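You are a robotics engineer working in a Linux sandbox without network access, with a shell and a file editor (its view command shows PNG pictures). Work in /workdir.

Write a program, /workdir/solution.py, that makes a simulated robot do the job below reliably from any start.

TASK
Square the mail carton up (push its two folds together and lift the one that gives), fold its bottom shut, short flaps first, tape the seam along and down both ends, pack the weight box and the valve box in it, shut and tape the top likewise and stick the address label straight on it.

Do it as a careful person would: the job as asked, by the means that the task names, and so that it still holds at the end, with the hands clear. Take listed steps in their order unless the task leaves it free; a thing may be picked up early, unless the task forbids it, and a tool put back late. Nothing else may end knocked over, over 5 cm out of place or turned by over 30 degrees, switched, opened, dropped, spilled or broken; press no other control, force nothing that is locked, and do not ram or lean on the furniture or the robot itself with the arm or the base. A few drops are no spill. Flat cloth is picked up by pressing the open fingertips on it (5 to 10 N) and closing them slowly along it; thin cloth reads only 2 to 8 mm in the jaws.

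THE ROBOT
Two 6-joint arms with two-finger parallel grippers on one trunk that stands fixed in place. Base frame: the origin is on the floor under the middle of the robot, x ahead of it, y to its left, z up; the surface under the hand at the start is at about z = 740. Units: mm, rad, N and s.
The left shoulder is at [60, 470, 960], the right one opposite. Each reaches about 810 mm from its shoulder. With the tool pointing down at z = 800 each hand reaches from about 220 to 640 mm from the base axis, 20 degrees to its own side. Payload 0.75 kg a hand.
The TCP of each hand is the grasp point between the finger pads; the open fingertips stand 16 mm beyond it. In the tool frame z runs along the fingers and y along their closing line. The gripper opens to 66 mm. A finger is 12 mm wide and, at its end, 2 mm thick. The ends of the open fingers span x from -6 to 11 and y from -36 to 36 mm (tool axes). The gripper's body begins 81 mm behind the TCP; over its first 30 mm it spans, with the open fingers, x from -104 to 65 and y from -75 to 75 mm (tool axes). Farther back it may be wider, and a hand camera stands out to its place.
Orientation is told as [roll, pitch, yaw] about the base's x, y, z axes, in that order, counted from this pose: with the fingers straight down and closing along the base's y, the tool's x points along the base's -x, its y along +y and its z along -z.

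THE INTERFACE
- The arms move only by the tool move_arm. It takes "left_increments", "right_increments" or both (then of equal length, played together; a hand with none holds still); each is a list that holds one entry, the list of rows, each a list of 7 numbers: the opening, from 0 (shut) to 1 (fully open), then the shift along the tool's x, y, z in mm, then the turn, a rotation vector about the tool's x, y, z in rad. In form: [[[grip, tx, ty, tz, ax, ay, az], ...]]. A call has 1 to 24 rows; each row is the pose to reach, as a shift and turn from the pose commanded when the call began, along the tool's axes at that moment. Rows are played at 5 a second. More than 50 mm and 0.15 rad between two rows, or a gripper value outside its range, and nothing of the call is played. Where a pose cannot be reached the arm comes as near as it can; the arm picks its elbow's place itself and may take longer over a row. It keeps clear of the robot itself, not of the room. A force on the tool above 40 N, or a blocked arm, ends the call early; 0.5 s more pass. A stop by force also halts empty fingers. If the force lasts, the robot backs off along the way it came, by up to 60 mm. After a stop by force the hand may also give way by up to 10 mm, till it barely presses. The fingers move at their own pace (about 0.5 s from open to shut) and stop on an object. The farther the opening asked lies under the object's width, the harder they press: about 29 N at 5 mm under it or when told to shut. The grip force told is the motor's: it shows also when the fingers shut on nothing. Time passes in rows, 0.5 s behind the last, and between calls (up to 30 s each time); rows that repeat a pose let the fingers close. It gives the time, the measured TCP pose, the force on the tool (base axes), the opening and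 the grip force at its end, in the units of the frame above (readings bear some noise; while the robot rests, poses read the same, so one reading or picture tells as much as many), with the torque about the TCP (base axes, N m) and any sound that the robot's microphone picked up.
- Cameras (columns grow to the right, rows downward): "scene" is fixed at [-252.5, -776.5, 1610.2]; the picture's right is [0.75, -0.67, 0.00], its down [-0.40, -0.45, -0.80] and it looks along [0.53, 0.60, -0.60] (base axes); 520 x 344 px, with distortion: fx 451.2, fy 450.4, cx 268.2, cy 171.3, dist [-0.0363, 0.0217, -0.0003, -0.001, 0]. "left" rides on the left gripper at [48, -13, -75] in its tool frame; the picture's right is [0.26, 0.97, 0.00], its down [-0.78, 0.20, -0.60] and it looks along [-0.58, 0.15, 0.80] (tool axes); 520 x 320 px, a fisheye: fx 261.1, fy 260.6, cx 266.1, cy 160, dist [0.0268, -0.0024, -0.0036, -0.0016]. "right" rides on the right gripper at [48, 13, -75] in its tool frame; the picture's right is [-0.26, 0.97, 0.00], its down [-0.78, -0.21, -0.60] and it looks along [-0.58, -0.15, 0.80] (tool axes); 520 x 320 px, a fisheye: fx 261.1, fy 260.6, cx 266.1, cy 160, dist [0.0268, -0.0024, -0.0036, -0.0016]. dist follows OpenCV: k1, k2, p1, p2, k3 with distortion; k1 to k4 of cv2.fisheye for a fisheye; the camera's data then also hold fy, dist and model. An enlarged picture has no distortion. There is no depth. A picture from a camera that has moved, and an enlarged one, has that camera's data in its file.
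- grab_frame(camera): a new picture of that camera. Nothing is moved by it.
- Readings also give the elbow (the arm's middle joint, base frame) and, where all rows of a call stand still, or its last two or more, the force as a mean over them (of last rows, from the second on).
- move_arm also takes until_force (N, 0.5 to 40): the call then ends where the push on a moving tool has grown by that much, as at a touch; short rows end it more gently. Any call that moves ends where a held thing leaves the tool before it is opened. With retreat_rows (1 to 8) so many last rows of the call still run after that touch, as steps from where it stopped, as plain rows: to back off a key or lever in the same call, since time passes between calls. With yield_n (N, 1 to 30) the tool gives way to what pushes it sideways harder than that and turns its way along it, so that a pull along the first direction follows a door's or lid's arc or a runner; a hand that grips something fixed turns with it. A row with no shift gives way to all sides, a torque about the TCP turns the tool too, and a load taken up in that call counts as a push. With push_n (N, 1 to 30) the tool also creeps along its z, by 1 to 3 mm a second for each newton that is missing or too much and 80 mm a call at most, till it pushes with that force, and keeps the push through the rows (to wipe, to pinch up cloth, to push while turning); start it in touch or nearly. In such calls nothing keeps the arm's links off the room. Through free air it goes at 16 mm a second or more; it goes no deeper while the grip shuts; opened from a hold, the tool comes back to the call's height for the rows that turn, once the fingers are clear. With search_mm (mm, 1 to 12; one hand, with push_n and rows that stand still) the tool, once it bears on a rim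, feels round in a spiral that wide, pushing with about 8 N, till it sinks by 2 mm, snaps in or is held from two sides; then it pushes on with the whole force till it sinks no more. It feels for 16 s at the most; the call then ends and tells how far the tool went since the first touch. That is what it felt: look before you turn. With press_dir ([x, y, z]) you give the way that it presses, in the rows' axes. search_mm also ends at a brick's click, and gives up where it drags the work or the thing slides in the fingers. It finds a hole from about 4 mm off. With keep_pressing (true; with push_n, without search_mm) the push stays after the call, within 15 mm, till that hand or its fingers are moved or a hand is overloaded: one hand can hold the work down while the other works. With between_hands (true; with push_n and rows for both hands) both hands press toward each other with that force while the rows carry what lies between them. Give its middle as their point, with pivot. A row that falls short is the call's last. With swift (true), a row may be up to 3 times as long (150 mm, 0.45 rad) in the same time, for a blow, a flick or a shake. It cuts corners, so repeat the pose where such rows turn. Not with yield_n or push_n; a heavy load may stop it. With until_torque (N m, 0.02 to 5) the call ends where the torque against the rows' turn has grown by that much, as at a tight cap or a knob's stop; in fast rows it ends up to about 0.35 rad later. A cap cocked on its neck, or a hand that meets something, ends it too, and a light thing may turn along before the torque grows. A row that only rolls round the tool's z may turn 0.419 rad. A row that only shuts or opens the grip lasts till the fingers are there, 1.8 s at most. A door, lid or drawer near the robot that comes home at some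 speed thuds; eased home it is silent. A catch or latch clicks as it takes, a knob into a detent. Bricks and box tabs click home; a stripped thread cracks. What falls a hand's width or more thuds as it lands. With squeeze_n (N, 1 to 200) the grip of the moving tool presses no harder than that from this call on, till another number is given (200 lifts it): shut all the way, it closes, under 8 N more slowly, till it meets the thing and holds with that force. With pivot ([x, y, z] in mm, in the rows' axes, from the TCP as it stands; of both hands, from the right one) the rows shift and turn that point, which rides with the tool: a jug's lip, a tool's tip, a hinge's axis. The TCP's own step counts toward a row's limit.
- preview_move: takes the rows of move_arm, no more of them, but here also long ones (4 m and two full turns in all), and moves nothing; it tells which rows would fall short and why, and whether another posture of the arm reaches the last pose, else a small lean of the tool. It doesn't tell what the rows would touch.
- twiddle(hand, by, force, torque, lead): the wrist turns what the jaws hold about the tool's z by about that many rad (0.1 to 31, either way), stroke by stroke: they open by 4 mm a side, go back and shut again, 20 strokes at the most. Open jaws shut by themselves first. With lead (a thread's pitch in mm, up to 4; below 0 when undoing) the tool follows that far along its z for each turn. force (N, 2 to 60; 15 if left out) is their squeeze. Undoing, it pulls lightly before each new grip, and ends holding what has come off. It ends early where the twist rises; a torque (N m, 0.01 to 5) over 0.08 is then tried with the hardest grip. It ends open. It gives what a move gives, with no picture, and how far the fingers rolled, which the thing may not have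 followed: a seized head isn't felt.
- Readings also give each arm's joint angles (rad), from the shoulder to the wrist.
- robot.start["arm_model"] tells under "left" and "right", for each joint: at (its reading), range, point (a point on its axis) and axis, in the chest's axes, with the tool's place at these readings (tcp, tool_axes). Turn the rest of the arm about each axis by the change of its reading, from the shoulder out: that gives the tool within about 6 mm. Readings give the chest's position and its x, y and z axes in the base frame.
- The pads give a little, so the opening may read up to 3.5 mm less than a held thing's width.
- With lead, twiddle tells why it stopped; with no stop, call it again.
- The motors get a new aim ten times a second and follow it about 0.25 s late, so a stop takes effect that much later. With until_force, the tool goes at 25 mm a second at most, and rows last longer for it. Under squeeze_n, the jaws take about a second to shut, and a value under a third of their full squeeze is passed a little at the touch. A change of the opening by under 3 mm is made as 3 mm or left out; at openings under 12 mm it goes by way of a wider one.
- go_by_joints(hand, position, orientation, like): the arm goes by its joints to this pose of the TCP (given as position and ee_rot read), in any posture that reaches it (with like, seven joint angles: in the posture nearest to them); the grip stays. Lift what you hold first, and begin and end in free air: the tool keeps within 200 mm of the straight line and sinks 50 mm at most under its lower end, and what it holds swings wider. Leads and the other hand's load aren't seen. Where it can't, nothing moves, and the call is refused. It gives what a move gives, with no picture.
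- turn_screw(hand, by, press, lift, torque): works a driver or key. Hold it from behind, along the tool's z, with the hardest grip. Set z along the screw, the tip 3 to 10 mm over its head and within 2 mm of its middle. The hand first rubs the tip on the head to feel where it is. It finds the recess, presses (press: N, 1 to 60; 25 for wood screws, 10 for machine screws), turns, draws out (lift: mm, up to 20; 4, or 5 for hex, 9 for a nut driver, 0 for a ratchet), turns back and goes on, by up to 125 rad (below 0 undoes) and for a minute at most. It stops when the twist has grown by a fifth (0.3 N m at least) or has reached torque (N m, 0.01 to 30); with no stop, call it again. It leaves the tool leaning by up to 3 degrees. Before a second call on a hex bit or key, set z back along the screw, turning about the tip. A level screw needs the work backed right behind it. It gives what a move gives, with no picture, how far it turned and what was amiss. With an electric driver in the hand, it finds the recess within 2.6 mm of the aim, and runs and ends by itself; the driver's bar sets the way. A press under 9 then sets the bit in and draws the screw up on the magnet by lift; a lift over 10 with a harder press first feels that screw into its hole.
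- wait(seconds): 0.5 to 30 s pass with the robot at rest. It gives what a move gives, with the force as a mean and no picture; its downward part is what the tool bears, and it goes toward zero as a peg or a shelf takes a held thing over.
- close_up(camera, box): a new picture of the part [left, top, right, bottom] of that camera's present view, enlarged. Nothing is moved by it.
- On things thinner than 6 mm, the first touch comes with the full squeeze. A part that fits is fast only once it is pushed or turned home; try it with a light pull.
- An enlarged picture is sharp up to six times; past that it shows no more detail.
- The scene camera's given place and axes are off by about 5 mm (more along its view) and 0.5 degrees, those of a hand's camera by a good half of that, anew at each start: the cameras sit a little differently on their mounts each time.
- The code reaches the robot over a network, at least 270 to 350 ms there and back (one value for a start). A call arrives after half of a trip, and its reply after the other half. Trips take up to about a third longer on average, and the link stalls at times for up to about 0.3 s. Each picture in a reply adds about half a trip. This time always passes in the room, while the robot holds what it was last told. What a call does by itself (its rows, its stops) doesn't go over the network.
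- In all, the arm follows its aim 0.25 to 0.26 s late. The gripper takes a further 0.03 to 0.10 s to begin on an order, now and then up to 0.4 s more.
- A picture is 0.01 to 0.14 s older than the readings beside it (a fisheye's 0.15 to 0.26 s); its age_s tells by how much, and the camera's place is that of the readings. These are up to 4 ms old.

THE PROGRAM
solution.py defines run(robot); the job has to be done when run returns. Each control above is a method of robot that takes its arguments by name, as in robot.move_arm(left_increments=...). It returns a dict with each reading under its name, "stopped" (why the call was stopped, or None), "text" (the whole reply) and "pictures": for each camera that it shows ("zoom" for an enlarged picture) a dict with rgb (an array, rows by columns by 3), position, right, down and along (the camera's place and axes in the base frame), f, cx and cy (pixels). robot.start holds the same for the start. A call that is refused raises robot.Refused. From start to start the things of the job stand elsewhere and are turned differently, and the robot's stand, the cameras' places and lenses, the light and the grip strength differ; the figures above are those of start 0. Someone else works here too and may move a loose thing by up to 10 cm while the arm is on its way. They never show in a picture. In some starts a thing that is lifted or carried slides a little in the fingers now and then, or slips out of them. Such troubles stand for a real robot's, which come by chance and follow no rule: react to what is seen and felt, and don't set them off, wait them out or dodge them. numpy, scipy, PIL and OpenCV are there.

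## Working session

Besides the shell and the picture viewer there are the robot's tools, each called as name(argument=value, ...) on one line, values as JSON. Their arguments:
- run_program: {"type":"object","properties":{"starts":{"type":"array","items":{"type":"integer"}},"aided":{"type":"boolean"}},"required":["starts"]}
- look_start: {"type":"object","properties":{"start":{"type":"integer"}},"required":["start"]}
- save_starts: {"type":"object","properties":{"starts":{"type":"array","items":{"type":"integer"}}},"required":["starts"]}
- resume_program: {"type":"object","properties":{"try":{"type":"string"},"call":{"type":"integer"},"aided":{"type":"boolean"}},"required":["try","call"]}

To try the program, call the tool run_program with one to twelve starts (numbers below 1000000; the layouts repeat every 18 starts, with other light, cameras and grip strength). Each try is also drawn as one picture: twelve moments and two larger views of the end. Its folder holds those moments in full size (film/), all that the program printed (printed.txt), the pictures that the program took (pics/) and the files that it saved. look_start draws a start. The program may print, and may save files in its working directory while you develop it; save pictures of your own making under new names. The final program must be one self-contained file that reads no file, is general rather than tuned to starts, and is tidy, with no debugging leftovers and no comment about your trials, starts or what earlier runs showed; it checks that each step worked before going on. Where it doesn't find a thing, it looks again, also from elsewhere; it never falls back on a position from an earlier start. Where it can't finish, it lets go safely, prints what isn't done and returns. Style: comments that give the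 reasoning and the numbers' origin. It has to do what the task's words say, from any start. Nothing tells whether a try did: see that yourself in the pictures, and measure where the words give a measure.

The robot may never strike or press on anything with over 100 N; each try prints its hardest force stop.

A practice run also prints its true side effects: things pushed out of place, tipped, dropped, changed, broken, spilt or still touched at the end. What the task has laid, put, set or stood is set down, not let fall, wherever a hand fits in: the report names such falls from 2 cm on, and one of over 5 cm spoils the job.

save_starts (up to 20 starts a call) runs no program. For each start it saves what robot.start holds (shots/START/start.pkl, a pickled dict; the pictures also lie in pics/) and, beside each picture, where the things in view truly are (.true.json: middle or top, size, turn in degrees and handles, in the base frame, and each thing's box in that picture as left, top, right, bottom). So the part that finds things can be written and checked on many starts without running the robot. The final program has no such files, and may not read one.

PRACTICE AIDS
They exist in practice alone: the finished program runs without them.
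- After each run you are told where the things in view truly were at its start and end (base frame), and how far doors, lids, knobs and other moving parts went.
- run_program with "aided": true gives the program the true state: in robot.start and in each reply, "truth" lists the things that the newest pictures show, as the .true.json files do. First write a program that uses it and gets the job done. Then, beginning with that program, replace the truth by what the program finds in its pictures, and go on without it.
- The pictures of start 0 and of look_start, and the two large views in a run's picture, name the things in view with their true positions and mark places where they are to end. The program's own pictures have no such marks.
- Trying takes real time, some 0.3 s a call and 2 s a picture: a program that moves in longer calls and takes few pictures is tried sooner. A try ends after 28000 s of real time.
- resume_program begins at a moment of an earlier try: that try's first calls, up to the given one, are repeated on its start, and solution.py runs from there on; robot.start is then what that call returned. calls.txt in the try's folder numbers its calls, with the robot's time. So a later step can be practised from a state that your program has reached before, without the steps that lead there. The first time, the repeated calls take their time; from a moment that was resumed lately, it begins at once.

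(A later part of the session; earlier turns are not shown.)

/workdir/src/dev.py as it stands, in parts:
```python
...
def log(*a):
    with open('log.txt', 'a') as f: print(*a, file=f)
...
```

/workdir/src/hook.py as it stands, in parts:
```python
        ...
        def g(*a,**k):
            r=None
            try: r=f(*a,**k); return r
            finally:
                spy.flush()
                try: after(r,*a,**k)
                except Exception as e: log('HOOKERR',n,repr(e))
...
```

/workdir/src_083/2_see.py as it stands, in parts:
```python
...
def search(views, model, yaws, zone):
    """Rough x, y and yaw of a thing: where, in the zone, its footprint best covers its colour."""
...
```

```bash
cd /workdir && ls src tools && grep -n "def " src/7_job.py && sed -n 385,500p src/7_job.py
```

```text
src:
1_core.py
2_see.py
3_things.py
4_paths.py
5_plan.py
6_look.py
7_job.py
dev.py
exp.py
hook.py

tools:
calfit.py
calmodel.py
calmodel2.py
calstart.py
calview.py
colours.py
design.py
dry.py
dry0.py
dry2.py
ed.py
fake.py
fric.py
hand.py
hp.sh
l2.sh
last.sh
layouts.py
lg.sh
mk.py
mont.py
off.py
par.sh
plot.py
poses.py
rect.py
res.py
roll.py
smoke.py
sq.py
stiff.py
sum.sh
t1.py
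t10.py
t2.py
t3.py
t4.py
t5.py
t6.py
t7.py
t8.py
t9.py
u1.py
u2.py
u3.py
u4.py
unf.py
w.sh
13:def apart(a, b):
17:def only(path, *legs):
22:    def __init__(self, robot):
29:    def follow(self, path, *legs, **options):
33:    def arrived(self, within, what, *names):
37:    def rest(self, *names):
41:    def close_in(self, name, plan, *hands):
52:    def let_go(self, name):
56:    def lies_free(self, body, *but):
63:    def take_box(self, name, hand_name, plan):
74:    def holds(self, name, hand_name):
77:    def set_down(self, name, hand_name, path):
85:    def route(self, name, places, cost):
91:        def way(grasp, floor=-np.inf):
107:    def carry(self, name, plan, goal, room):
114:    def clear_boxes(self):
120:        def cost(name, p):
133:    def pack(self, name):
140:    def put_inside(self, name):
145:        def plan(x):
148:        def room(x, floor=-np.inf):
168:    def work(self, stage, x):
178:    def landing(self, goal, height):
182:    def station(self, stage, plan):
186:        def room(goal, floor):
197:    def handle(self, plan, goal, height):
215:    def bring(self, stage):
227:    def squaring_room(self, x, shift, lean, obstacles, floor):
234:    def lay_out(self):
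241:        def room(option, floor, obstacles=fixed):
268:    def span_error(self, angle):
273:    def square_up(self):
310:    def stand_up(self):
315:    def turn_over(self):
322:    def fold(self, path, what):
332:    def fold_short(self, end):
339:    def spread(self):
349:    def find_gun(self):
357:    def gun_skew(self, x):
362:    def take_gun(self):
376:    def holds_gun(self):
379:    def lay_gun(self, x):
394:    def gun_place(self, room_beside):
396:        def room(x, floor):
406:    def room_for(self, paths, points):
410:    def gun_held(self):
412:        def model(x):
421:    def aim_gun(self, plan):
430:    def tape(self):
449:    def seal(self, end):
463:    def return_gun(self):
468:            def room(goal, floor):
486:    def label_room(self, carton, across, skew, floor):
489:    def take_label(self, carton):
494:        def room(option, floor):
509:    def label_in_hand(self):
524:    def stick_label(self):
541:    def check_label(self):
550:    def begin(self):
554:    def steps(self):
572:    def back_out(self, name):
582:    def put_back(self, name):
593:    def recover(self, keep):
620:    def attempt(self, step):
633:def run(robot):
        self.follow(down, 'down', step=8, twist=0.06)
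        with suppress(Trouble):       # if it has sunk in the jaws, it lies on the table before the hand is down
            self.move({'right': end._replace(p=end.p + 3 * UP, grip=0)}, step=5, squeeze_n=SQUEEZE)
        self.let_go('right')
        self.place('tape gun', x)
        self.laid = x
        self.move({'right': self.right.aim._replace(grip=end.grip)}, hold=3)
        self.follow(path, 'above', step=15)

    def gun_place(self, room_beside):
        """The place nearest to the gun's own that leaves room; room_beside(shape, floor) tells how much."""
        def room(x, floor):
            bulk = gun(x, GUN_BULK)
            value = self.lies_free(bulk, 'tape gun') - 6
            if value > floor:
                value = min(value, self.judge([gun_lifting(x, self.gun_skew(x))], self.obstacles('tape gun'), floor))
            return min(value, room_beside(bulk, floor)) if value > floor else value

        places = [self.home + (x, y, 0) for x, y in product(range(-100, 61, 20), range(-240, 21, 20))]
        return best(places, room, lambda x: np.linalg.norm(x - self.home) / 25)[0]

    def room_for(self, paths, points):
        """How much room a shape leaves for the paths and for points of the carton."""
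        return lambda bulk, floor: min(distance(points, bulk) - 6, self.judge(paths, bulk, floor))

    def gun_held(self):
        """How the gun sits in the jaws, from the red of its handle and hub."""
        def model(x):
            origin, axes = gun_in_hand(x)
            return [moved(GUN_RED, self.right.point(origin), self.right.R @ axes)]

        views = [self.view(name) for name in SIDE] + [self.close_up(model(GUN_HELD)[0].middle[1], 130)]
        found = fit(views, model, GUN_HELD, vec(0.15, 12, 1, 6))
        check(found.points > 40 and found.wrong < 0.2, 'the tape gun is not to be seen in the hand')
        return found.x

    def aim_gun(self, plan):
        """The path plan(held, tipped) for the gun as it now sits, tipped as far as the arm reaches."""
        held = self.gun_held()
        origin, axes = gun_in_hand(held)
        self.right.tip = origin + axes @ ROLLER
        paths = {tipped: plan(held, tipped) for tipped in (0.9, 0.95, 1.0, 1.05)}
        return paths[best(paths, lambda tipped, floor: self.judge([only(paths[tipped], 'press', 'down')], None, floor),
                          lambda tipped: -20 * tipped, ample=6)[0]]

    def tape(self):
        # Tape takes within 13 mm of the seam. Under its press the arm draws the roller 3 mm towards
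        # the robot; further passes go to either side, in case it was off by more.
        x, aside = self.x['carton'], 3 + (0, 7, -7, 12, 0)[self.tries]
        seam = Place((*Place(x, 0).at(aside, 0, 0)[:2], x[2]), self.height)
        plan = partial(taping, seam, 7 + min(self.tries, 1))
        self.approach(plan(), 'right')
        self.settle('right')
        path = self.aim_gun(plan)
        self.follow(path, 'near')
        self.settle('right')
        self.follow(path, 'touch', 'up', 'corner', step=5)
        path = self.aim_gun(plan)         # pressing on the wall loosens the jaws, and the gun may turn in them
        self.follow(path, 'land', 'start', step=5)
        self.follow(path, 'pin', step=12)
        self.follow(path, 'along', 'over', 'press', 'down', step=5)
        self.follow(path, 'cut', step=8)
        self.follow(path, 'off')

    def seal(self, end):
        """Folds the long flaps, which the left hand then holds shut, and tapes the seam."""
        carton = self.bring(end + ' seal')
        path = folding_long(carton, min(90, np.degrees(self.x['carton'][5:].min())) - 3)
        self.fold(path, 'long')
        self.follow(path, 'apart', 'span', 'off', step=8)
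        self.place('carton', np.r_[self.x['carton'][:4], (np.pi / 2,) * 3])
        self.look('carton', 'right', stay=('left',))
        self.take_gun()
        self.tape()
        later = self.work('top seal', self.x['carton']) if end == 'bottom' else []
        self.lay_gun(self.gun_place(self.room_for(later[:1], cloud(self.things['carton']))))
        check(self.tape_lies(), 'the tape did not take all along')

    def return_gun(self):
        if np.linalg.norm(self.x['tape gun'][:2] - self.home[:2]) > 25:
            bulk, x = gun(self.home, GUN_BULK), self.look('carton', *SIDE)
            laying, others = gun_lifting(self.home, self.gun_skew(self.home)), self.obstacles('carton')

            def room(goal, floor):
                body = solid(self.model('carton')(np.r_[goal, x[3:]]), goal[2])
                value = min(AMPLE, distance(cloud(bulk), body) - 10)
                for path, obstacles in ((laying, body), (turning(x, goal, (1, 1)), others)):
                    value = min(value, self.judge([path], obstacles, floor)) if value > floor else value
                return value

            if room(x[:3], 0) < 5:
                goal = best(STATIONS, room)[0]
                self.handle(lambda x: turning(x, goal, (1, 1)), goal, UPRIGHT)
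                self.rest('left')
            self.take_gun()
            self.lay_gun(self.home)
        x = self.find_gun()
        check(np.linalg.norm(x[:2] - self.home[:2]) < 40 and abs(x[2] - self.home[2]) < 0.4, 'the gun is out of place')

    # ------------------------------------------------------------------------ the label

    def label_room(self, carton, across, skew, floor):
        return self.judge([labelling(carton, across, skew)], self.obstacles('carton'), floor)

    def take_label(self, carton):
        """Peels the label off with the hand turned so that it also reaches one of the flaps."""
        self.rest('right')
        x = self.look('label', 'left')

        def room(option, floor):
            return min(self.judge([peeling(x, option[1])], self.obstacles('label'), floor),
                       self.label_room(carton, *option, floor))

        self.skew = best(product(LABEL_PLACES, np.arange(-6, 7) * 0.1), room, lambda o: 15 * abs(o[1]))[0][1]
        path = peeling(x, self.skew)
        self.approach(path)
```

```bash
cd /workdir && grep -n "def \|^[A-Z_]* =" src/4_paths.py && sed -n '/^def gun_in_hand/,/^def peeling/p' src/4_paths.py
```

```text
8:    def __init__(self, x, z):
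11:    def at(self, *point):
14:    def local(self, p):
17:    def aim(self, point, R, grip, push=ZERO, tip=TIP):
22:def side_on(side, lean):
27:def both(aim, *rows, **options):
32:def dragging(x, goal, near):
34:    def at(t, up=0, force=0):
46:FOLD_TIPS = {'left': vec(-6, 0, 16), 'right': vec(2, -33, 16)}     # fingertip edges in the folds
49:def squaring(x, shift, lean, lower=0):
60:    def left(y, z, lean):
63:    def notch(angle, press, fold=fold, up=0, force=0):
69:    def opening(*angles):
98:def clamp(p, R, gap, rolls, force=0, tilt=0):
111:def chained(*legs):
115:CLAMP = 8         # N; 7 N on flat fingertips lift the empty carton
118:def clamped(at, lift, steps, above):
129:def swept(path, body):
131:    def frame(left, right):
140:def standing_up(x, goal):
144:    def at(t, up, gap, force):
151:def turning(x, goal, turned):
162:    def at(t, up, gap, force):
172:def on_flap(kind, angle, radius, off, force):
180:def folding_short(carton):
186:    def aim(side, angle, force=0, off=0, up=0):
199:HOLD = 19         # N on the shut flaps; the table then holds the carton against 8 N from the side
202:def folding_long(carton, start):
209:    def aim(side, angle, force=0, off=0, up=0, back=0):
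217:    def stand(finger, x, grip, rock, force=5):
232:def spreading(carton, most=45):
234:    def aim(side, angle, force=0, off=0, up=0):
248:def box_aim(name, x, grasp, base, grip):
254:def carrying(name, x, goal, grasp, back=0, up=10):
259:    def at(x, up, grip=0, lean=0):
273:PACK_GRASP = Grasp(0, 0.15, 0, 0)       # pitched, so that the housing clears the spread flap
274:OVER_FLAPS = UPRIGHT + RIM + 10
277:def packing(name, x, carton, base):
286:    def at(x, base, grip=0):
302:GUN_PICK = vec(0, -42, -17.6, 2)
303:GUN_HELD = vec(0.87, -52.8, -17.9, -9.8)
306:def gun_in_hand(held):
312:def gun_lifting(x, skew=0):
314:    def at(up, grip, tilt=0):
322:def taping(carton, force, held=GUN_HELD, tipped=0.9):
333:    def roller(y, z, lean, push_y=0, push_z=0):
339:    def seam(*ys):
342:    def pin(up, force=0):
363:def label_aim(edge, point, pitch, skew, grip):
368:def peeling(x, skew):
372:    def at(grip, *points):
379:def labelling(carton, across, skew, deeper=0, aside=0):
388:    def left(grip, *points):
391:    def right(y, up, force=0):
def gun_in_hand(held):
    """The gun's origin and axes in the tool frame."""
    R = (ry(-held[0]) @ rx(np.pi)).T
    return -R @ held[1:4], R


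def gun_lifting(x, skew=0):
    """The hand may be a little askew; the jaws then turn the gun along."""
    def at(up, grip, tilt=0):
        R = rz(skew) @ ry(-tilt) @ rx(np.pi)
        return {'right': [Place(x, GUN_Z + up).aim(GUN_PICK[1:], R, grip, tip=ZERO)]}

    return {'above': at(110, 0.9), 'near': at(35, 0.9), 'grip': at(0, 0.9),
            'lift': chained(at(25, 0), at(60, 0, 0.25), at(100, 0, 0.5), at(150, 0, 0.75))}


def taping(carton, force, held=GUN_HELD, tipped=0.9):
    """Rolls tape up the near end wall, along the seam and down the far one, 60 mm on each wall.

    Tape takes only where the roller presses with over 4 N. The roller would catch on the edges,
    so it is lifted round them and pressed on only once it has landed. The gun leans as the arm's
    reach allows; on the far wall it must be `tipped` by 0.9 or more to keep its blade clear.
    Halfway, when the tape holds the flaps, the left hand makes way and pins the carton beside the seam.
    """
    origin, axes = gun_in_hand(held)
    wall, top = END + ROLLER_R, FACE + ROLLER_R

    def roller(y, z, lean, push_y=0, push_z=0):
        R = rx(-lean) @ np.array([[0, 0, -1], [0, -1, 0], [-1, 0, 0]])
        push = vec(0, push_y, push_z + 2)         # the gun's weight comes to 2 N at the roller
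        give = 3 * (push @ R[:, 1]) * R[:, 1] + 0.3 * push       # mm a newton, of the jaws and of the card
        return carton.aim(vec(0, y, z) + give, R @ axes.T, 0, push, origin + axes @ ROLLER)

    def seam(*ys):
        return [roller(y, top, np.interp(y, (-112, -40, 114), (-0.5, 0, 0.75)), 0, -force - 2) for y in ys]

    def pin(up, force=0):
        return carton.aim(vec(70, 70 + up / 3, FACE + 2 + up), ry(0.7) @ side_on(1, 0.7), 0, -force * UP)

    return {'show': {'right': [roller(-240, 15, 0)]},
            'near': {'right': [roller(-160, 3, -0.6)]},
            'touch': {'right': [roller(-wall, 3, -0.6), roller(-wall, 3, -0.6, force)]},
            'up': {'right': [roller(-wall, 42, -0.6, force)]},
            'corner': {'right': [roller(-wall - 3, 42, -0.6), roller(-wall, top + 8, -0.55)]},
            'land': {'right': [roller(-112, top + 8, -0.5), roller(-112, top, -0.5), *seam(-112)]},
            'start': {'right': seam(-94, -76, -58, -40)},
            'pin': {'left': [carton.aim(vec(0, 45, FACE + 30), side_on(1, 0.85), 1), pin(25), pin(0), pin(0, HOLD)]},
            'along': {'right': seam(-14, 12, 38, 64, 90, 115)},
            'over': {'right': [roller(115, top, 0.75), roller(124, top + 3, 0.8), roller(wall, top - 3, 0.85),
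                               roller(wall + 4, 50, tipped), roller(wall + 4, 39, tipped)]},
            'press': {'right': [roller(wall, 39, tipped), roller(wall, 39, tipped, -force)]},
            'down': {'right': [roller(wall, -1, tipped, -force)]},
            'cut': {'right': [roller(wall, -1, 0.75, -5), roller(wall + 3, -1, 0.62, -5), roller(155, 0, 0.6),
                              roller(155, 40, 0.4), roller(150, 110, 0.2)]},
            'off': {'left': [pin(0), pin(60)], 'right': [roller(100, 130, 0), roller(-150, 130, 0)]}}


def label_aim(edge, point, pitch, skew, grip):
    """The left hand with its fingertips at a point in the frame of the label's free edge."""
    return edge.aim(vec(*point), ry(pitch) @ pinching(skew), grip)


def peeling(x, skew):
```

```bash
cd /workdir && cat src/1_core.py
```

```text
"""Squares up, packs, tapes and labels the mail carton with two soft arms.

Units are mm, rad, N and s, in the base frame, unless a name or comment says degrees.
The file has four parts: the arms, the vision, the shapes of the things, and the job.
"""
from collections import namedtuple
from contextlib import suppress
from functools import lru_cache, partial
from itertools import product

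import cv2
import numpy as np
from scipy.ndimage import map_coordinates
from scipy.spatial import cKDTree
from scipy.spatial.transform import Rotation

TABLE = 740.0
SIDE = {'left': 1, 'right': -1}
ZERO = np.zeros(3)
UP = np.array([0.0, 0.0, 1.0])


class Trouble(Exception):
    """A step did not go as planned."""


def check(ok, what):
    if not ok:
        raise Trouble(what)


def vec(*v):
    return np.array(v, float)


def unit(v):
    return v / np.linalg.norm(v, axis=-1, keepdims=True)


def shortest(angle):
    """The least turn that does the same to a thing that is alike both ways round."""
    return (angle + np.pi / 2) % np.pi - np.pi / 2


def rx(a):
    c, s = np.cos(a), np.sin(a)
    return np.array([[1, 0, 0], [0, c, -s], [0, s, c]])


def ry(a):
    c, s = np.cos(a), np.sin(a)
    return np.array([[c, 0, s], [0, 1, 0], [-s, 0, c]])


def rz(a):
    c, s = np.cos(a), np.sin(a)
    return np.array([[c, -s, 0], [s, c, 0], [0, 0, 1]])


def turn(v):
    return Rotation.from_rotvec(v).as_matrix()


def turn_of(R):
    return Rotation.from_matrix(R).as_rotvec()


# ---------------------------------------------------------------------------- the arms

DOWN = np.diag([-1.0, 1.0, -1.0])     # tool axes with the fingers down, closing along y
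TIP = vec(0, 0, 16)                   # the fingertips' middle in the tool frame
# Links and ranges are those of robot.start["arm_model"].
UPPER, CRANK = np.hypot(60, 300), np.arctan2(60, 300)
FOREARM, HAND = 300, 200
LOW = vec(-3.054, -1.815, 0.035, -3.054, -1.833, -3.054)
HIGH = vec(3.054, 1.222, 3.107, 3.054, 2.199, 3.054)
FLANGE = ry(np.pi / 2)
STIFF = vec(140, 225, 225, 100, 135, 30)   # N m/rad, measured by pressing on the table

# Where a hand is to be: TCP, tool axes, opening (None keeps it) and the force it is to exert.
Aim = namedtuple('Aim', 'p R grip push', defaults=(None, ZERO))


class Arm:
    """Kinematics and state of one arm.

    The few degrees by which the hand lies off its reading behave like a constant offset in each
    joint. `cal` holds those six offsets, the shoulder's shift, and the turn and shift of the hand
    camera on its mount; `SPREAD` is how far off each may be expected to be.
    """
    SPREAD = np.r_[[0.04] * 6, [5] * 3, [0.006] * 3, [3] * 3]

    def __init__(self, name):
        self.name, self.side = name, SIDE[name]
        self.shoulder = vec(60, 470 * self.side, 960)
        self.signs = vec(-self.side, 1, 1, -self.side, 1, -self.side)      # the left arm's readings are mirrored
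        self.cal = np.zeros(15)
        self.bias = np.zeros(6)       # what is left of the joints' lag, learnt in free air
        self.grip = 1.0
        self.tip = TIP                # the point of the hand that pushes

    def chain(self, q):
        """Nominal TCP and tool axes, and each joint's axis and a point on it."""
        waist = rz(q[0])
        fore = waist @ ry(q[1] + q[2] - np.pi / 2)
        rolled = fore @ rx(q[3])
        R = rolled @ ry(q[4]) @ rx(q[5]) @ FLANGE
        elbow = self.shoulder + waist @ ry(q[1]) @ vec(60, 0, 300)
        wrist = elbow + FOREARM * fore[:, 0]
        axes = np.array([UP, waist[:, 1], waist[:, 1], fore[:, 0], rolled[:, 1], R[:, 2]])
        points = np.array([self.shoulder, self.shoulder, elbow, wrist, wrist, wrist])
        return wrist + HAND * R[:, 2], R, axes, points

    def solve(self, p, R, near=None):
        """Nominal joints for a pose: the wrist posture nearest to `near`, else the less twisted."""
        w = p - HAND * R[:, 2] - self.shoulder
        d = np.linalg.norm(w)
        if not 40 < d < UPPER + FOREARM - 0.01:
            return None
        q1 = np.arctan2(w[1], w[0])
        q2 = np.arccos(w[2] / d) - np.arccos((UPPER**2 + d * d - FOREARM**2) / (2 * UPPER * d)) - CRANK
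        q3 = np.pi - np.arccos((UPPER**2 + FOREARM**2 - d * d) / (2 * UPPER * FOREARM)) + CRANK
        M = (rz(q1) @ ry(q2 + q3 - np.pi / 2)).T @ R @ FLANGE.T
        bend = np.arccos(np.clip(M[0, 0], -1, 1))
        if near is not None and bend < 0.06:      # straight wrist: the forearm keeps its roll
            M = rx(-near[3]) @ M
            q5 = np.arctan2(-M[2, 0], M[0, 0])
            M = ry(-q5) @ M
            return vec(q1, q2, q3, near[3], q5, np.arctan2(M[2, 1], M[1, 1]))
        both = [vec(q1, q2, q3, np.arctan2(s * M[1, 0], -s * M[2, 0]), s * bend,
                    np.arctan2(s * M[0, 1], s * M[0, 2])) for s in (1, -1)]
        if near is None:
            return min(both, key=lambda q: abs(q[3]) + 0.3 * abs(q[5]) + 9 * (margin(q) < 0.1))
        return min(both, key=lambda q: np.abs(q - near)[3:].sum())

    def pose(self, q):
        """True TCP and tool axes at the joint readings q."""
        p, R = self.chain(q + self.cal[:6])[:2]
        return p + self.cal[6:9], R

    def joints(self, aim, near=None):
        """Joint readings at which the hand truly is at the aim."""
        q = self.solve(aim.p - self.cal[6:9], aim.R, None if near is None else near + self.cal[:6])
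        return None if q is None else q - self.cal[:6]

    def place(self, view):
        """True place and axes of the hand camera when it took the view."""
        p, R = self.pose(view.q)
        return p + R @ (view.origin + self.cal[12:]), R @ turn(self.cal[9:12]) @ view.axes

    def give(self, q, push):
        """How far the soft joints must be told past q for the hand's tip to exert `push`."""
        p, R, axes, points = self.chain(q)
        return np.einsum('ij,ij->i', axes, np.cross(p + R @ self.tip - points, push)) / 1000 / STIFF

    def lag(self, q, sense):
        """Where the joints come to rest off their command, given the sense each last moved in.

        Friction holds a joint back and the links' weight sags shoulder and elbow; the numbers
        (kg, and mrad per N m) are fitted to commands against readings in free air.
        """
        _, R, axes, points = self.chain(q)
        hand = points[3] + 90 * R[:, 2] - 15 * R[:, 0]
        masses = ((0.8, hand), (0.6, points[3]), (0.9, points[2]))
        shoulder, elbow = (axes[j] @ np.cross(sum(m * (c - points[j]) for m, c in masses), UP) * 9.81e-3
                           for j in (1, 2))
        friction = vec(3.4, 8 + 1.4 * abs(shoulder), 8, 4.3, 4, 4.8)
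        return -(sense * friction + vec(0, 2.45 * shoulder, 1.15 * elbow, 0, 0, 0)) / 1000

    def read(self, reply):
        name = self.name
        self.told = (np.array(reply[name + '_position']),
                     Rotation.from_euler('xyz', reply[name + '_ee_rot']).as_matrix() @ DOWN)
        q = np.delete(reply[name + '_joint angles'], 2) * self.signs      # the third of the seven is fixed
        fine = self.solve(*self.told, q)                      # the pose has more digits
        self.now = fine if fine is not None and np.abs(fine - q).max() < 0.02 else q
        self.gap = reply[name + '_finger_gap']

    def restart(self, sense=np.zeros(6)):
        """Takes the arm as it stands for its aim. After a stop the robot does the same."""
        self.q, self.sense, self.push, self.bias = self.now.copy(), sense, ZERO, np.zeros(6)
        self.sent = self.chain(self.q - self.lag(self.q, sense))[:2]

    @property
    def aim(self):
        return Aim(*self.pose(self.q), self.grip, self.push)

    @property
    def p(self):
        return self.pose(self.now)[0]

    @property
    def R(self):
        return self.pose(self.now)[1]

    def point(self, point=TIP):
        """Where a point of the hand is."""
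        return self.p + self.R @ point


def margin(q):
    """How far the joints are from the ends of their ranges."""
    return -1.0 if q is None else np.minimum(q - LOW, HIGH - q).min()


class Rig:
    """Moves both arms to true poses in the base frame."""

    def __init__(self, robot):
        self.robot = robot
        self.arms = {name: Arm(name) for name in SIDE}
        self.left, self.right = self.arms.values()
        self.trail = {}           # hand: the rows that it has played since a point to go back to
        self.take(robot.start)
        for arm in self.arms.values():
            arm.restart()
            arm.sent = (arm.sent[0], DOWN)

    def take(self, reply):
        if 'left_position' in reply:
            for arm in self.arms.values():
                arm.read(reply)
        return reply

    def wait(self, seconds):
        self.take(self.robot.wait(seconds=seconds))

    def play(self, tracks, **options):
        """Plays, for each hand, a list of (joints, opening, push); the lists are equally long."""
        arms = [self.arms[name] for name in tracks]
        last = [(a.q + a.give(a.q, a.push), a.sense, a.sent) for a in arms]
        rows = []
        for points in zip(*tracks.values()):
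            goal = []
            for a, (q, _, push), (before, sense, _) in zip(arms, points, last):
                q = q + a.give(q, push)
                sense = np.clip(sense + (q - before) / 0.002, -1, 1)
                goal.append((q, sense, a.chain(q - a.lag(q, sense) - a.bias)[:2]))
            legs = [(*old[2], new[2][0] - old[2][0], turn_of(old[2][1].T @ new[2][1]))
                    for old, new in zip(last, goal)]
            n = 1 + int(max(max(np.linalg.norm(d) / 49, np.linalg.norm(w) / 0.147) for _, _, d, w in legs))
            rows += [[((p + d * i / n, R @ turn(w * i / n)), new[1], *point)
                      for (p, R, d, w), new, point in zip(legs, goal, points)] for i in range(1, n + 1)]
            last = goal
        for first in range(0, len(rows), 24):
            part = rows[first:first + 24]
            for k, a in enumerate(arms):
                p0, R0 = a.sent
                options[a.name + '_increments'] = [[
                    np.r_[grip, R0.T @ (p - p0), turn_of(R0.T @ R)].tolist()
                    for (p, R), _, _, grip, _ in (row[k] for row in part)]]
            reply = self.take(self.robot.move_arm(**options))
            if reply['stopped']:
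                gaps = [sum(np.abs(r[2] - a.now).max() for a, r in zip(arms, row)) for row in part]
                part = part[:np.argmin(gaps) + 1]
            for k, a in enumerate(arms):
                a.sent, a.sense, a.q, a.grip, a.push = part[-1][k]
                self.trail.get(a.name, []).extend(row[k][2:] for row in part)
            self.go_on(reply)

    def go_on(self, reply):
        if reply['stopped']:
            for arm in self.arms.values():
                arm.restart()
            raise Trouble('an arm was stopped on its way')

    def mark(self, *names):
        self.trail = {name: [(self.arms[name].q, self.arms[name].grip, self.arms[name].push)] for name in names}

    def retrace(self):
        """Goes back to the mark the way it came, which is known to be clear."""
        trail, self.trail = self.trail, {}
        if trail:
            rows = max(map(len, trail.values()))
            self.play({name: track[::-1] + track[:1] * (rows - len(track)) for name, track in trail.items()})

    def move(self, paths, step=20, twist=0.12, hold=0, **options):
        """Moves in straight lines through lists of aims, at most `step` mm and `twist` rad a row."""
        paths = {name: [path] if isinstance(path, Aim) else path for name, path in paths.items()}
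        here = {name: self.arms[name].aim for name in paths}
        tracks = {name: [(self.arms[name].q,)] for name in paths}
        for aims in zip(*paths.values()):
            legs = {name: (here[name], aim if aim.grip is not None else aim._replace(grip=here[name].grip),
                           turn_of(here[name].R.T @ aim.R)) for name, aim in zip(paths, aims)}
            # A stretched arm goes slower: there its joints' friction can read as an overload.
            bend = min(track[-1][0][2] for track in tracks.values()) - CRANK
            stride = min(step, np.interp(bend, (0.7, 1.2), (10, 20)))
            n = int(np.ceil(max(max(np.linalg.norm(b.p - a.p) / stride, np.linalg.norm(w) / twist,
                                    np.linalg.norm(b.push - a.push) / 4, 1) for a, b, w in legs.values())))
            for name, (a, b, w) in legs.items():
                for t in np.arange(1, n + 1) / n:
                    before = tracks[name][-1][0]
                    q = self.arms[name].joints(Aim(a.p + (b.p - a.p) * t, a.R @ turn(w * t)), before)
                    check(margin(q) > 0.02 and np.abs(q - before).max() < 1, 'a place is out of reach')
                    tracks[name].append((q, b.grip, a.push + (b.push - a.push) * t))
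                here[name] = b
        self.play({name: track[1:] + track[-1:] * hold for name, track in tracks.items()}, **options)

    def swing(self, name, way, grip):
        """Goes joint by joint, through free air, along a list of joint readings."""
        track = []
        for start, goal in zip([self.arms[name].q, *way], way):
            if start[4] * goal[4] < 0:    # rows are poses, and the robot stalls on those with a straight wrist
                self.play({name: track})
                self.flip(name, goal)
                track = []
            else:
                n = 1 + int(np.abs((goal - start) / (0.07, 0.07, 0.07, 0.12, 0.12, 0.14)).max())
                track += [(q, grip, ZERO) for q in np.linspace(start, goal, n + 1)[1:]]
        self.play({name: track})
        self.arrive(name)

    def flip(self, name, q):
        """Bends the wrist over to its other side."""
        arm = self.arms[name]
        p, R = arm.chain(q)[:2]
        reply = self.take(self.robot.go_by_joints(
            hand=name, position=p.tolist(), orientation=Rotation.from_matrix(R @ DOWN).as_euler('xyz').tolist(),
            like=np.insert(q * arm.signs, 2, 0).tolist()))
        self.go_on(reply)
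        arm.q, arm.sent, arm.bias = q, (p, R), np.zeros(6)

    def arrive(self, *names):
        """Near its own body the robot falls short without a word and counts on from there."""
        for name in names:
            arm = self.arms[name]
            aim, q = arm.aim, arm.q
            if np.linalg.norm(arm.p - aim.p) > 14 or np.linalg.norm(turn_of(arm.R.T @ aim.R)) > 0.06:
                arm.restart(arm.sense)
                check(np.abs(q - arm.q).max() < 0.3, 'an arm fell short')
                self.play({name: [(arm.q + (q - arm.q) * t, arm.grip, ZERO) for t in (.25, .5, .75, 1)]})
                check(np.linalg.norm(arm.p - aim.p) < 14, 'an arm fell short')

    def settle(self, *names, within=1.5):
        """Works off what the hands stand off their aims. Only in free air: a touch would be learnt."""
        self.arrive(*names)
        for _ in range(4):
            tracks = {}
            for name in names:
                arm = self.arms[name]
                aim = arm.aim
                if max(np.linalg.norm(arm.p - aim.p), 80 * np.linalg.norm(turn_of(arm.R.T @ aim.R))) < within:
                    continue
                error = arm.q - arm.now
                off = np.abs(error) > 0.0012 * within
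                # A joint that has to turn back first crosses its friction band, which lag() adds.
                gain = np.where(np.sign(error) * arm.sense > 0.5, 0.9, 0.4)
                arm.bias = np.where(off, np.clip(arm.bias - gain * error, -0.025, 0.025), arm.bias)
                arm.sense = np.where(off, np.sign(error), arm.sense)
                tracks[name] = [(arm.q, arm.grip, arm.push)]
            if not tracks:
                return
            self.play(tracks)
```

```bash
cd /workdir && cat tools/roll.py && python3 tools/roll.py 084 | cut -c1-260 && sed -n '/GUN/,+1p' src/3_things.py | head -60; sed -n 349,384p src/7_job.py; sed -n 296,304p src/4_paths.py
```

```text
"""roll.py RUN : true lateral place of the roller and sounds in each taping call"""
import re,glob,sys
for d in sorted(glob.glob(f'/workdir/runs/{sys.argv[1]}_start*')):
    s=''
    for l in open(d+'/log.txt'):
        m=re.search(r'ROLL\[([^\]]*)\] ax\[([^\]]*)\] est\[([^\]]*)\]',l)
        if l.startswith('@ held'): s+='H'+l.split('[')[1].split()[0]+' '
        if m and 'follow' in l:
            r,a,e=[[int(v) for v in g.split()] for g in m.groups()]
            h=l.split('heard:')[1].split('|')[0].split('ROLL')[0] if 'heard:' in l else ''
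            if r[2]<100: s+='%d/%d%s '%(r[0],e[0],''.join(w.strip()[0] for w in h.split(',')) if h else '')
        if l.startswith('@ tape lies'): print(d[-2:],l[12],s); s=''
30 T H54.6 0/-1 -1/-1 -3/-2r 2/1r 3/1 2/-1rrr 1/0r 3/1rr 2/0rrr 1/0rr -1/-4 0/-3 3/-2r 2/-1r 4/-2s 
30 T H54.7 -3/1 -3/-2rsr -8/-4sr -2/0rr -3/0 -1/-1rrr -1/0r 1/3rr 2/3rrr 0/2rr -3/-2 -3/-3 0/-1r 2/0rsr 2/0rs 
35 T H52.8 3/1 2/2r 1/-1r 1/1r 0/0 -1/-2rrr -2/-2r -2/1rr -2/-2rrr 0/-2rr -3/-2 -2/-3 1/-3r 2/-2r -2/-3s 
35 T H52. -5/-1 -3/0rsr -7/-3srr -3/0r -5/-1 -5/-3rrr -6/-5r -3/0rr -6/-2rrr -4/-2rr -2/0 -3/-3 -1/-2r -4/-2rsr -2/-2rs 
40 T H55.1 -8/0 -2/0 -6/-2 -4/0r -7/-2 -10/-2rrr -10/-1rr -10/3r -14/0rrr -14/-1rr -15/-4 -15/-2 -12/-1r -13/-1r -12/-1s 
40 F H52.5 -4/1 -9/-2rsr -12/-4 -12/-1sr -12/-1 -13/-5 -12/-4sr -10/4rr -12/2rrr -11/0rr -12/-2 -13/-2 -10/-1r -9/-1rsr -7/0rs 
40 F H53.9 -5/-1 -7/0rsr -15/-4 -13/2sr -14/-1 -17/-4 -15/-2 -11/3sr -14/-1rr -13/1rr -16/-2 -15/-1 -15/-1 -17/-1 -17/-1s 
40 F H54.2 -5/-1 -9/-2r -17/-6 -13/1 -15/1 -16/4 -31/-5 -93/-5 -105/-7 -107/-7 -101/0 -97/2 -103/13 -33/1 
40 F H53.1 -6/1 -12/-2rsr -15/-4 -16/0 -15/-2 -19/-4s -14/-1 -15/2 -16/1 -17/0 -18/-5 -18/-4 -18/-1 -21/-3 -18/-2 
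41 T H52.6 -4/-1 -4/-1r -4/-3r 0/0r -3/0 -2/-1rrr -5/-3r 3/0rrr 5/0rr 3/-1rr -1/-4 1/-2 2/-3r 2/-1r 4/0s 
43 T H52.6 1/1 2/1r -3/-3r 2/2r 2/2 1/-1rrr 0/-1r 0/2rr 0/1rrr 4/2rr 1/1 2/2 7/1r 9/2r 7/3s 
43 T H51.5 0/3 -6/-3rsr -7/-4sr -4/0rr -3/0 -4/-2rrr -5/-3r -3/1rr -3/2rrr -5/1rr -3/1 -3/-1 1/1r 2/0rrsr 2/1s 
44 T H53.8 -3/1 -4/-1r -7/-3r -5/0rr -5/1 -4/-2rrr -6/-2rr -8/0r -6/-2rrr -5/-1rr -3/-3 -5/-3 -5/-3r -7/-3r -5/-3s 
44 F H52.8 0/2 -6/-2rsr -6/-4 -5/0sr -5/0 -8/-2rrr -8/-1r -7/3r -13/0rr -14/-1rrr -10/-4 -13/-5 -16/-4r -18/-3rsr -14/-3s 
44 T H53.5 2/2 -4/-2rsr -7/-4 -6/0sr -5/0 -10/-4rrr -8/-3r -8/2r -10/1rr -11/0rrr -12/-3 -12/-3 -18/-2r -20/-2rsr -14/-2s 
45 T H54. -3/0 -1/-1 -1/-2r 0/0r 0/0 -1/-3rr -2/-2rr 0/2r 2/0rrr 0/-1rr 5/-3 5/-2r 4/-2r 4/-3s 
45 T H53.4 2/1 -1/-1rsr -2/-5srr 0/-1r 1/-2 -3/-4rrr -8/-5r -4/1rrr -6/0rr -8/-2rr -5/-2 -6/-3 -4/0r -5/-1rsr -4/-3rs 
49 T H53.1 
49 T H51.1 -1/0 -2/-1rsr -5/-4srr -3/0r -1/0 -6/-4rrr -4/-1r -4/3rr -6/3rrr -5/3rr -8/-2 -8/-1 -1/-1r -1/-1rsr 1/0rs 
GUN_Z = TABLE + 29
ROLLER = vec(141, -50.5, 0)           # the roller's middle
GUN_RED = shape([HANDLE] + HUB, ZERO, EYE, 'red')
GUN_BULK = shape([HANDLE, ((120, -38, 0), EYE, (33, 25, 29))]
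def gun(x, part=GUN_RED):
    return moved(part, vec(x[0], x[1], GUN_Z), rz(x[2]))
    def find_gun(self):
        """Looks at the gun. If someone else has moved it, its own place has moved along."""
        x = self.look('tape gun', 'right')
        if self.laid is not None and np.linalg.norm(x[:2] - self.laid[:2]) > 25:
            self.home = self.home + x - self.laid
        self.laid = x
        return x

    def gun_skew(self, x):
        """The least turn of the hand against the gun at x that keeps the wrist off the end of its range."""
        return best((0, 0.08, -0.08, 0.16, -0.16), lambda skew, floor: self.judge([gun_lifting(x, skew)], None, floor),
                    lambda skew: 40 * abs(skew), ample=10)[0]

    def take_gun(self):
        path = self.close_in('tape gun', partial(gun_lifting, skew=self.gun_skew(self.find_gun())), 'right')
        self.follow(path, 'near', 'grip', step=6)
        self.arrived(9, 'a finger landed on the tape gun', 'right')
        self.move({'right': self.right.aim._replace(grip=0)}, hold=6, squeeze_n=SQUEEZE)
        self.holds_gun()
        del self.things['tape gun']
        self.laid = None
        self.loads['right'] = Load('tape gun', cloud(moved(GUN_BULK, *gun_in_hand(GUN_HELD))), self.right.aim)
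        self.follow(path, 'lift', step=8, twist=0.06)
        self.move({'right': self.right.aim}, hold=4, squeeze_n=200)
        self.holds_gun()
        self.trail = {}

    def holds_gun(self):
        check(17 < self.right.gap < 30, 'the tape gun is not in the hand')

    def lay_gun(self, x):
        """Its nose meets the table first, and it pivots back in the jaws as the hand comes upright."""
        x = x + (0, 0, self.gun_skew(x))
        path = gun_lifting(x)
        down, end = {'down': {'right': path['lift']['right'][::-1]}}, path['grip']['right'][0]
        self.approach(down)
            'off': {'right': [at(inside, base - 1, 1), at(inside, OVER_FLAPS, 1)]}}


# The gun is too heavy to hold level by friction. It is picked with the hand upright and then let
# pivot in the jaws until its handle rests against the housing; GUN_HELD is how it then sits:
# the tilt between hand and gun, and the TCP's x, y and z in the gun's frame.
GUN_PICK = vec(0, -42, -17.6, 2)
GUN_HELD = vec(0.87, -52.8, -17.9, -9.8)
```

```bash
cd /workdir && cat src/hook.py | head -80; python3 tools/roll.py 085 | cut -c1-220 | grep -v "^4[047]\|^50"
```

```text
def tdiff(spy,job,name,x):
    t=spy.new.get({'carton':'mail carton','label':'address label','tape gun':'red tape gun'}.get(name,name))
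    if not t: return 'unseen'
    if name=='carton' and job.height:
        k=kpose(spy.new)
        if not k: return 'nok'
        y=k[1][:,1]; return 'err %s'%np.r_[x[:2]-k[0][:2],D(shortest(x[2]-np.arctan2(-y[0],y[1])))]
    return 'err %s'%np.r_[x[:2]-t['centre'][:2],D(shortest(x[2]-np.radians(t['yaw']+90*(name in('carton','label')))))]
def HOOK(job,spy):
    global find,fit
    find0,fit0=find,fit; last=[None]
    def find(*a): last[0]=find0(*a); return last[0]
    def fit(*a,**k): last[0]=fit0(*a,**k); return last[0]
    def wrap(n,after):
        f=getattr(job,n)
        def g(*a,**k):
            r=None
            try: r=f(*a,**k); return r
            finally:
                spy.flush()
                try: after(r,*a,**k)
                except Exception as e: log('HOOKERR',n,repr(e))
        setattr(job,n,g)
    def looked(r,name,*h,**k):
        f=last[0]
        if f: log(' '.join(f"@ look {name} {np.r_[f.x[:2],D(f.x[2:])].round().astype(int)} {tdiff(spy,job,name,f.x)} n{f.points} w{f.wrong:.2f} s{max(f.sigma[:2]):.1f} | {spy.ct() if name=='carton' else ''}".split()).replace('[ ','['))
    wrap('locate',looked)
    def held(r):
        t=spy.new.get('red tape gun'); a=job.right; f=last[0]
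        o='' if not t else 'true c %s h %s'%(a.R.T@(t['centre']-a.p),a.R.T@(t['handles'][0]-a.p))
        og,ax=gun_in_hand(f.x); log('@ held',np.r_[D(f.x[0]),f.x[1:]],'n',f.points,'w%.2f'%f.wrong,'sig',np.r_[D(f.sigma[0]),f.sigma[1:]],'est c',og,'h',og+ax@vec(-88,-17.6,0),o)
    wrap('gun_held',held)
    wrap('calibrate',lambda r,v:log('@ cal',*[tdiff(spy,job,n,x) for n,x in job.x.items()]))
    wrap('carry',lambda r,name,plan,goal,room:log('@ carry',name,plan.keywords,room))
    wrap('lies_inside',lambda r,n:log('@ inside',n,r))
    wrap('tape_lies',lambda r:log('@ tape lies',r))
    def inhand(r):
        f=last[0]; log('@ label held',r if r is None else np.r_[D(r[0]),r[1:]],'skew',D(job.skew))
    wrap('label_in_hand',inhand)
    wrap('check_label',lambda r:log('@ label',np.r_[last[0].x[:2],D(last[0].x[2])],'n',last[0].points,'true',spy.truth['address label']['centre'],spy.truth['address label']['yaw'],'carton',spy.truth['mail carton']['yaw']))
    rec=job.recover
    def recover(keep):
        spy.flush(); e=sys.exc_info(); log('@ TROUBLE',e[1],[f'{f.name}:{f.lineno-JOBLINE}' for f in traceback.extract_tb(e[2]) if f.lineno<DEVLINE][1:],'' if isinstance(e[1],Trouble) else 'Error '+repr(e[1])); rec(keep)
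    job.recover=recover
    tape=job.tape
    def taped():
        spy.extra=roller
        try: tape()
        finally: spy.flush(); spy.extra=None
    def roller():
        t=spy.new.get('red tape gun'); k=kpose(spy.new)
        if not t or not k: return ''
        c,h=np.array(t['centre']),np.array(t['handles'][0]); G=Rotation.align_vectors([c-h,-job.right.R[:,1]],[vec(93,17.6,0),vec(0,1,0)],[100,1])[0].as_matrix()
        y=k[1][:,1]; K=Place((*k[0][:2],shortest(np.arctan2(-y[0],y[1]))),k[0][2]); a=job.right; C=Place(job.x['carton'],job.height)
        return ' ROLL%s ax%s est%s'%(K.local(c+G@ROLLER).round().astype(int),D(K.R.T@G[:,2])[1:].round().astype(int),C.local(a.point(a.tip)).round().astype(int))
    job.tape=taped
    if 'EXP' in globals(): EXP(job,spy)
def AFTER(job,spy,i):
    job.tape(); job.lay_gun(job.x['tape gun']); job.look('carton',*SIDE)
41 T H51.7 4/3 3/3r 1/1r 3/4 H49.5 14/5r 11/4rrr 8/4r 12/7rr 9/5rrr 9/2rr 8/0 7/1 8/0r 10/2r 16/2s 
41 T H51.8 -1/1 0/3rsr -3/0srr -1/1 H50.4 9/4r 5/2rrr 5/3r 4/7rr 4/7rrr 4/5rr 3/2 2/2 9/2r 7/2rsr 13/4rs 
46 T H51.6 -1/2 2/3r -1/0r -1/3 H53.7 0/3r -1/1rrr -1/1r -4/2rr -10/2rrr -13/0rr -11/-1 -11/-1 -8/-1r -4/-1r -2/-1s 
46 T H52.3 1/6 -2/2r -4/0r -5/2 H53. -4/3r -4/1rr -5/0rr -5/3rr -8/3rrr -10/2rr -8/0 -10/-1 -6/-1r -7/-1rsr -1/2rs 
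48 T H54.5 5/3 4/5 -2/0r 6/5r H53.3 10/5r 6/2rrr 4/3r 8/6rr 6/4rrr 6/3rr 6/2 8/3 9/2r 12/5r 9/2s 
48 T H56.6 0/3 1/3rsr -2/1sr 0/4r H55.7 8/2r 8/2rrr 8/2r 4/4rr 6/4rrr 7/3rr 7/3 12/3r 12/2rsr 9/1rs 
51 T H51.2 H51.1 
51 T H51.1 1/2 1/0rsr -3/-3srr 1/1 H48. 13/3r 6/3rrr 3/2r 6/10rr 4/8rrr 3/7rr 2/4 2/3 5/5r 3/5rsr 14/6s 
53 F H50.4 5/5 3/3r 1/1r 0/2 H52.2 -10/-2r -15/-5 -35/-1s -55/-1 -75/-3 -88/-5 -84/-1 -85/-1 -81/1 -95/1 -90/0 
53 F H50.4 15/11 10/8r 6/6r 5/8 H51.9 2/7r -3/4rrr -4/4r -9/7rr -23/4r -37/4 -40/7s -38/6 -44/10 -49/7 -15/6 
53 F H50.5 -2/-3 1/-3r -3/-7 -3/-4 H51.5 -18/-9 -23/-13 -29/-11 -87/-11 -106/-15 -97/-13 -93/-7 -93/-7 -88/-4 -105/-2 -34/-9 
53 F H48.9 19/16 14/15 10/12r 16/14 H53.2 9/15r 3/13rrr -10/13r -66/8r -77/7s -79/6 -75/12 -69/17 -88/15 -67/13 
53 T H50.5 8/3 7/3r 2/0r 1/2 H52.2 -2/3r -10/-2rrr -9/-2r -11/3rr -14/0rrr -13/-1rr -9/1 -9/0 -7/3r -8/2r -9/1s 
53 T H50.7 -1/3 2/4rsr -1/1srr -2/2 H52.1 -8/1r -11/-3rrr -12/-5r -8/0rr -11/-1rrr -10/-1rr -5/-1 -5/0r -4/-1rsr -4/-1s 
54 F H53.5 H47.4 26/5 22/0 20/-1s 26/5 23/2 19/1 11/0 12/1 16/0r 17/1r 16/0s 
54 T H52.6 H54.5 
54 T H53.8 0/1 -1/2rsr -2/0srr -4/2 H52.1 4/2r 1/-1rrr -3/-3r -3/1rr -3/0rr -3/-1rrr 1/0 1/0 10/1r 8/1rsr 9/-2s 
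```

```bash
cd /workdir && cat > tools/roll2.py <<'EOF'
"""roll2.py RUN START: true place and axis of the roller in each taping call"""
import re,glob,sys
for d in sorted(glob.glob(f'/workdir/runs/{sys.argv[1]}_start{sys.argv[2]}')):
    s=''
    for l in open(d+'/log.txt'):
        m=re.search(r'ROLL\[([^\]]*)\] ax\[([^\]]*)\] est\[([^\]]*)\]',l)
        if m and 'follow' in l:
            r,a,e=[[int(v) for v in g.split()] for g in m.groups()]
            if r[2]<100: s+='%d,%d,%d(%d,%d) '%(*r,a[1],a[2])
        if l.startswith('@ tape lies'): print(d[-2:],l[12],s); s=''
EOF
python3 tools/roll2.py 085 53; python3 tools/roll2.py 084 4[0345]
```

```text
Traceback (most recent call last):
  File "/workdir/tools/roll2.py", line 9, in <module>
    if r[2]<100: s+='%d,%d,%d(%d,%d) '%(*r,a[1],a[2])
                                                ~^^^
IndexError: list index out of range
Traceback (most recent call last):
  File "/workdir/tools/roll2.py", line 9, in <module>
    if r[2]<100: s+='%d,%d,%d(%d,%d) '%(*r,a[1],a[2])
                                                ~^^^
IndexError: list index out of range
```

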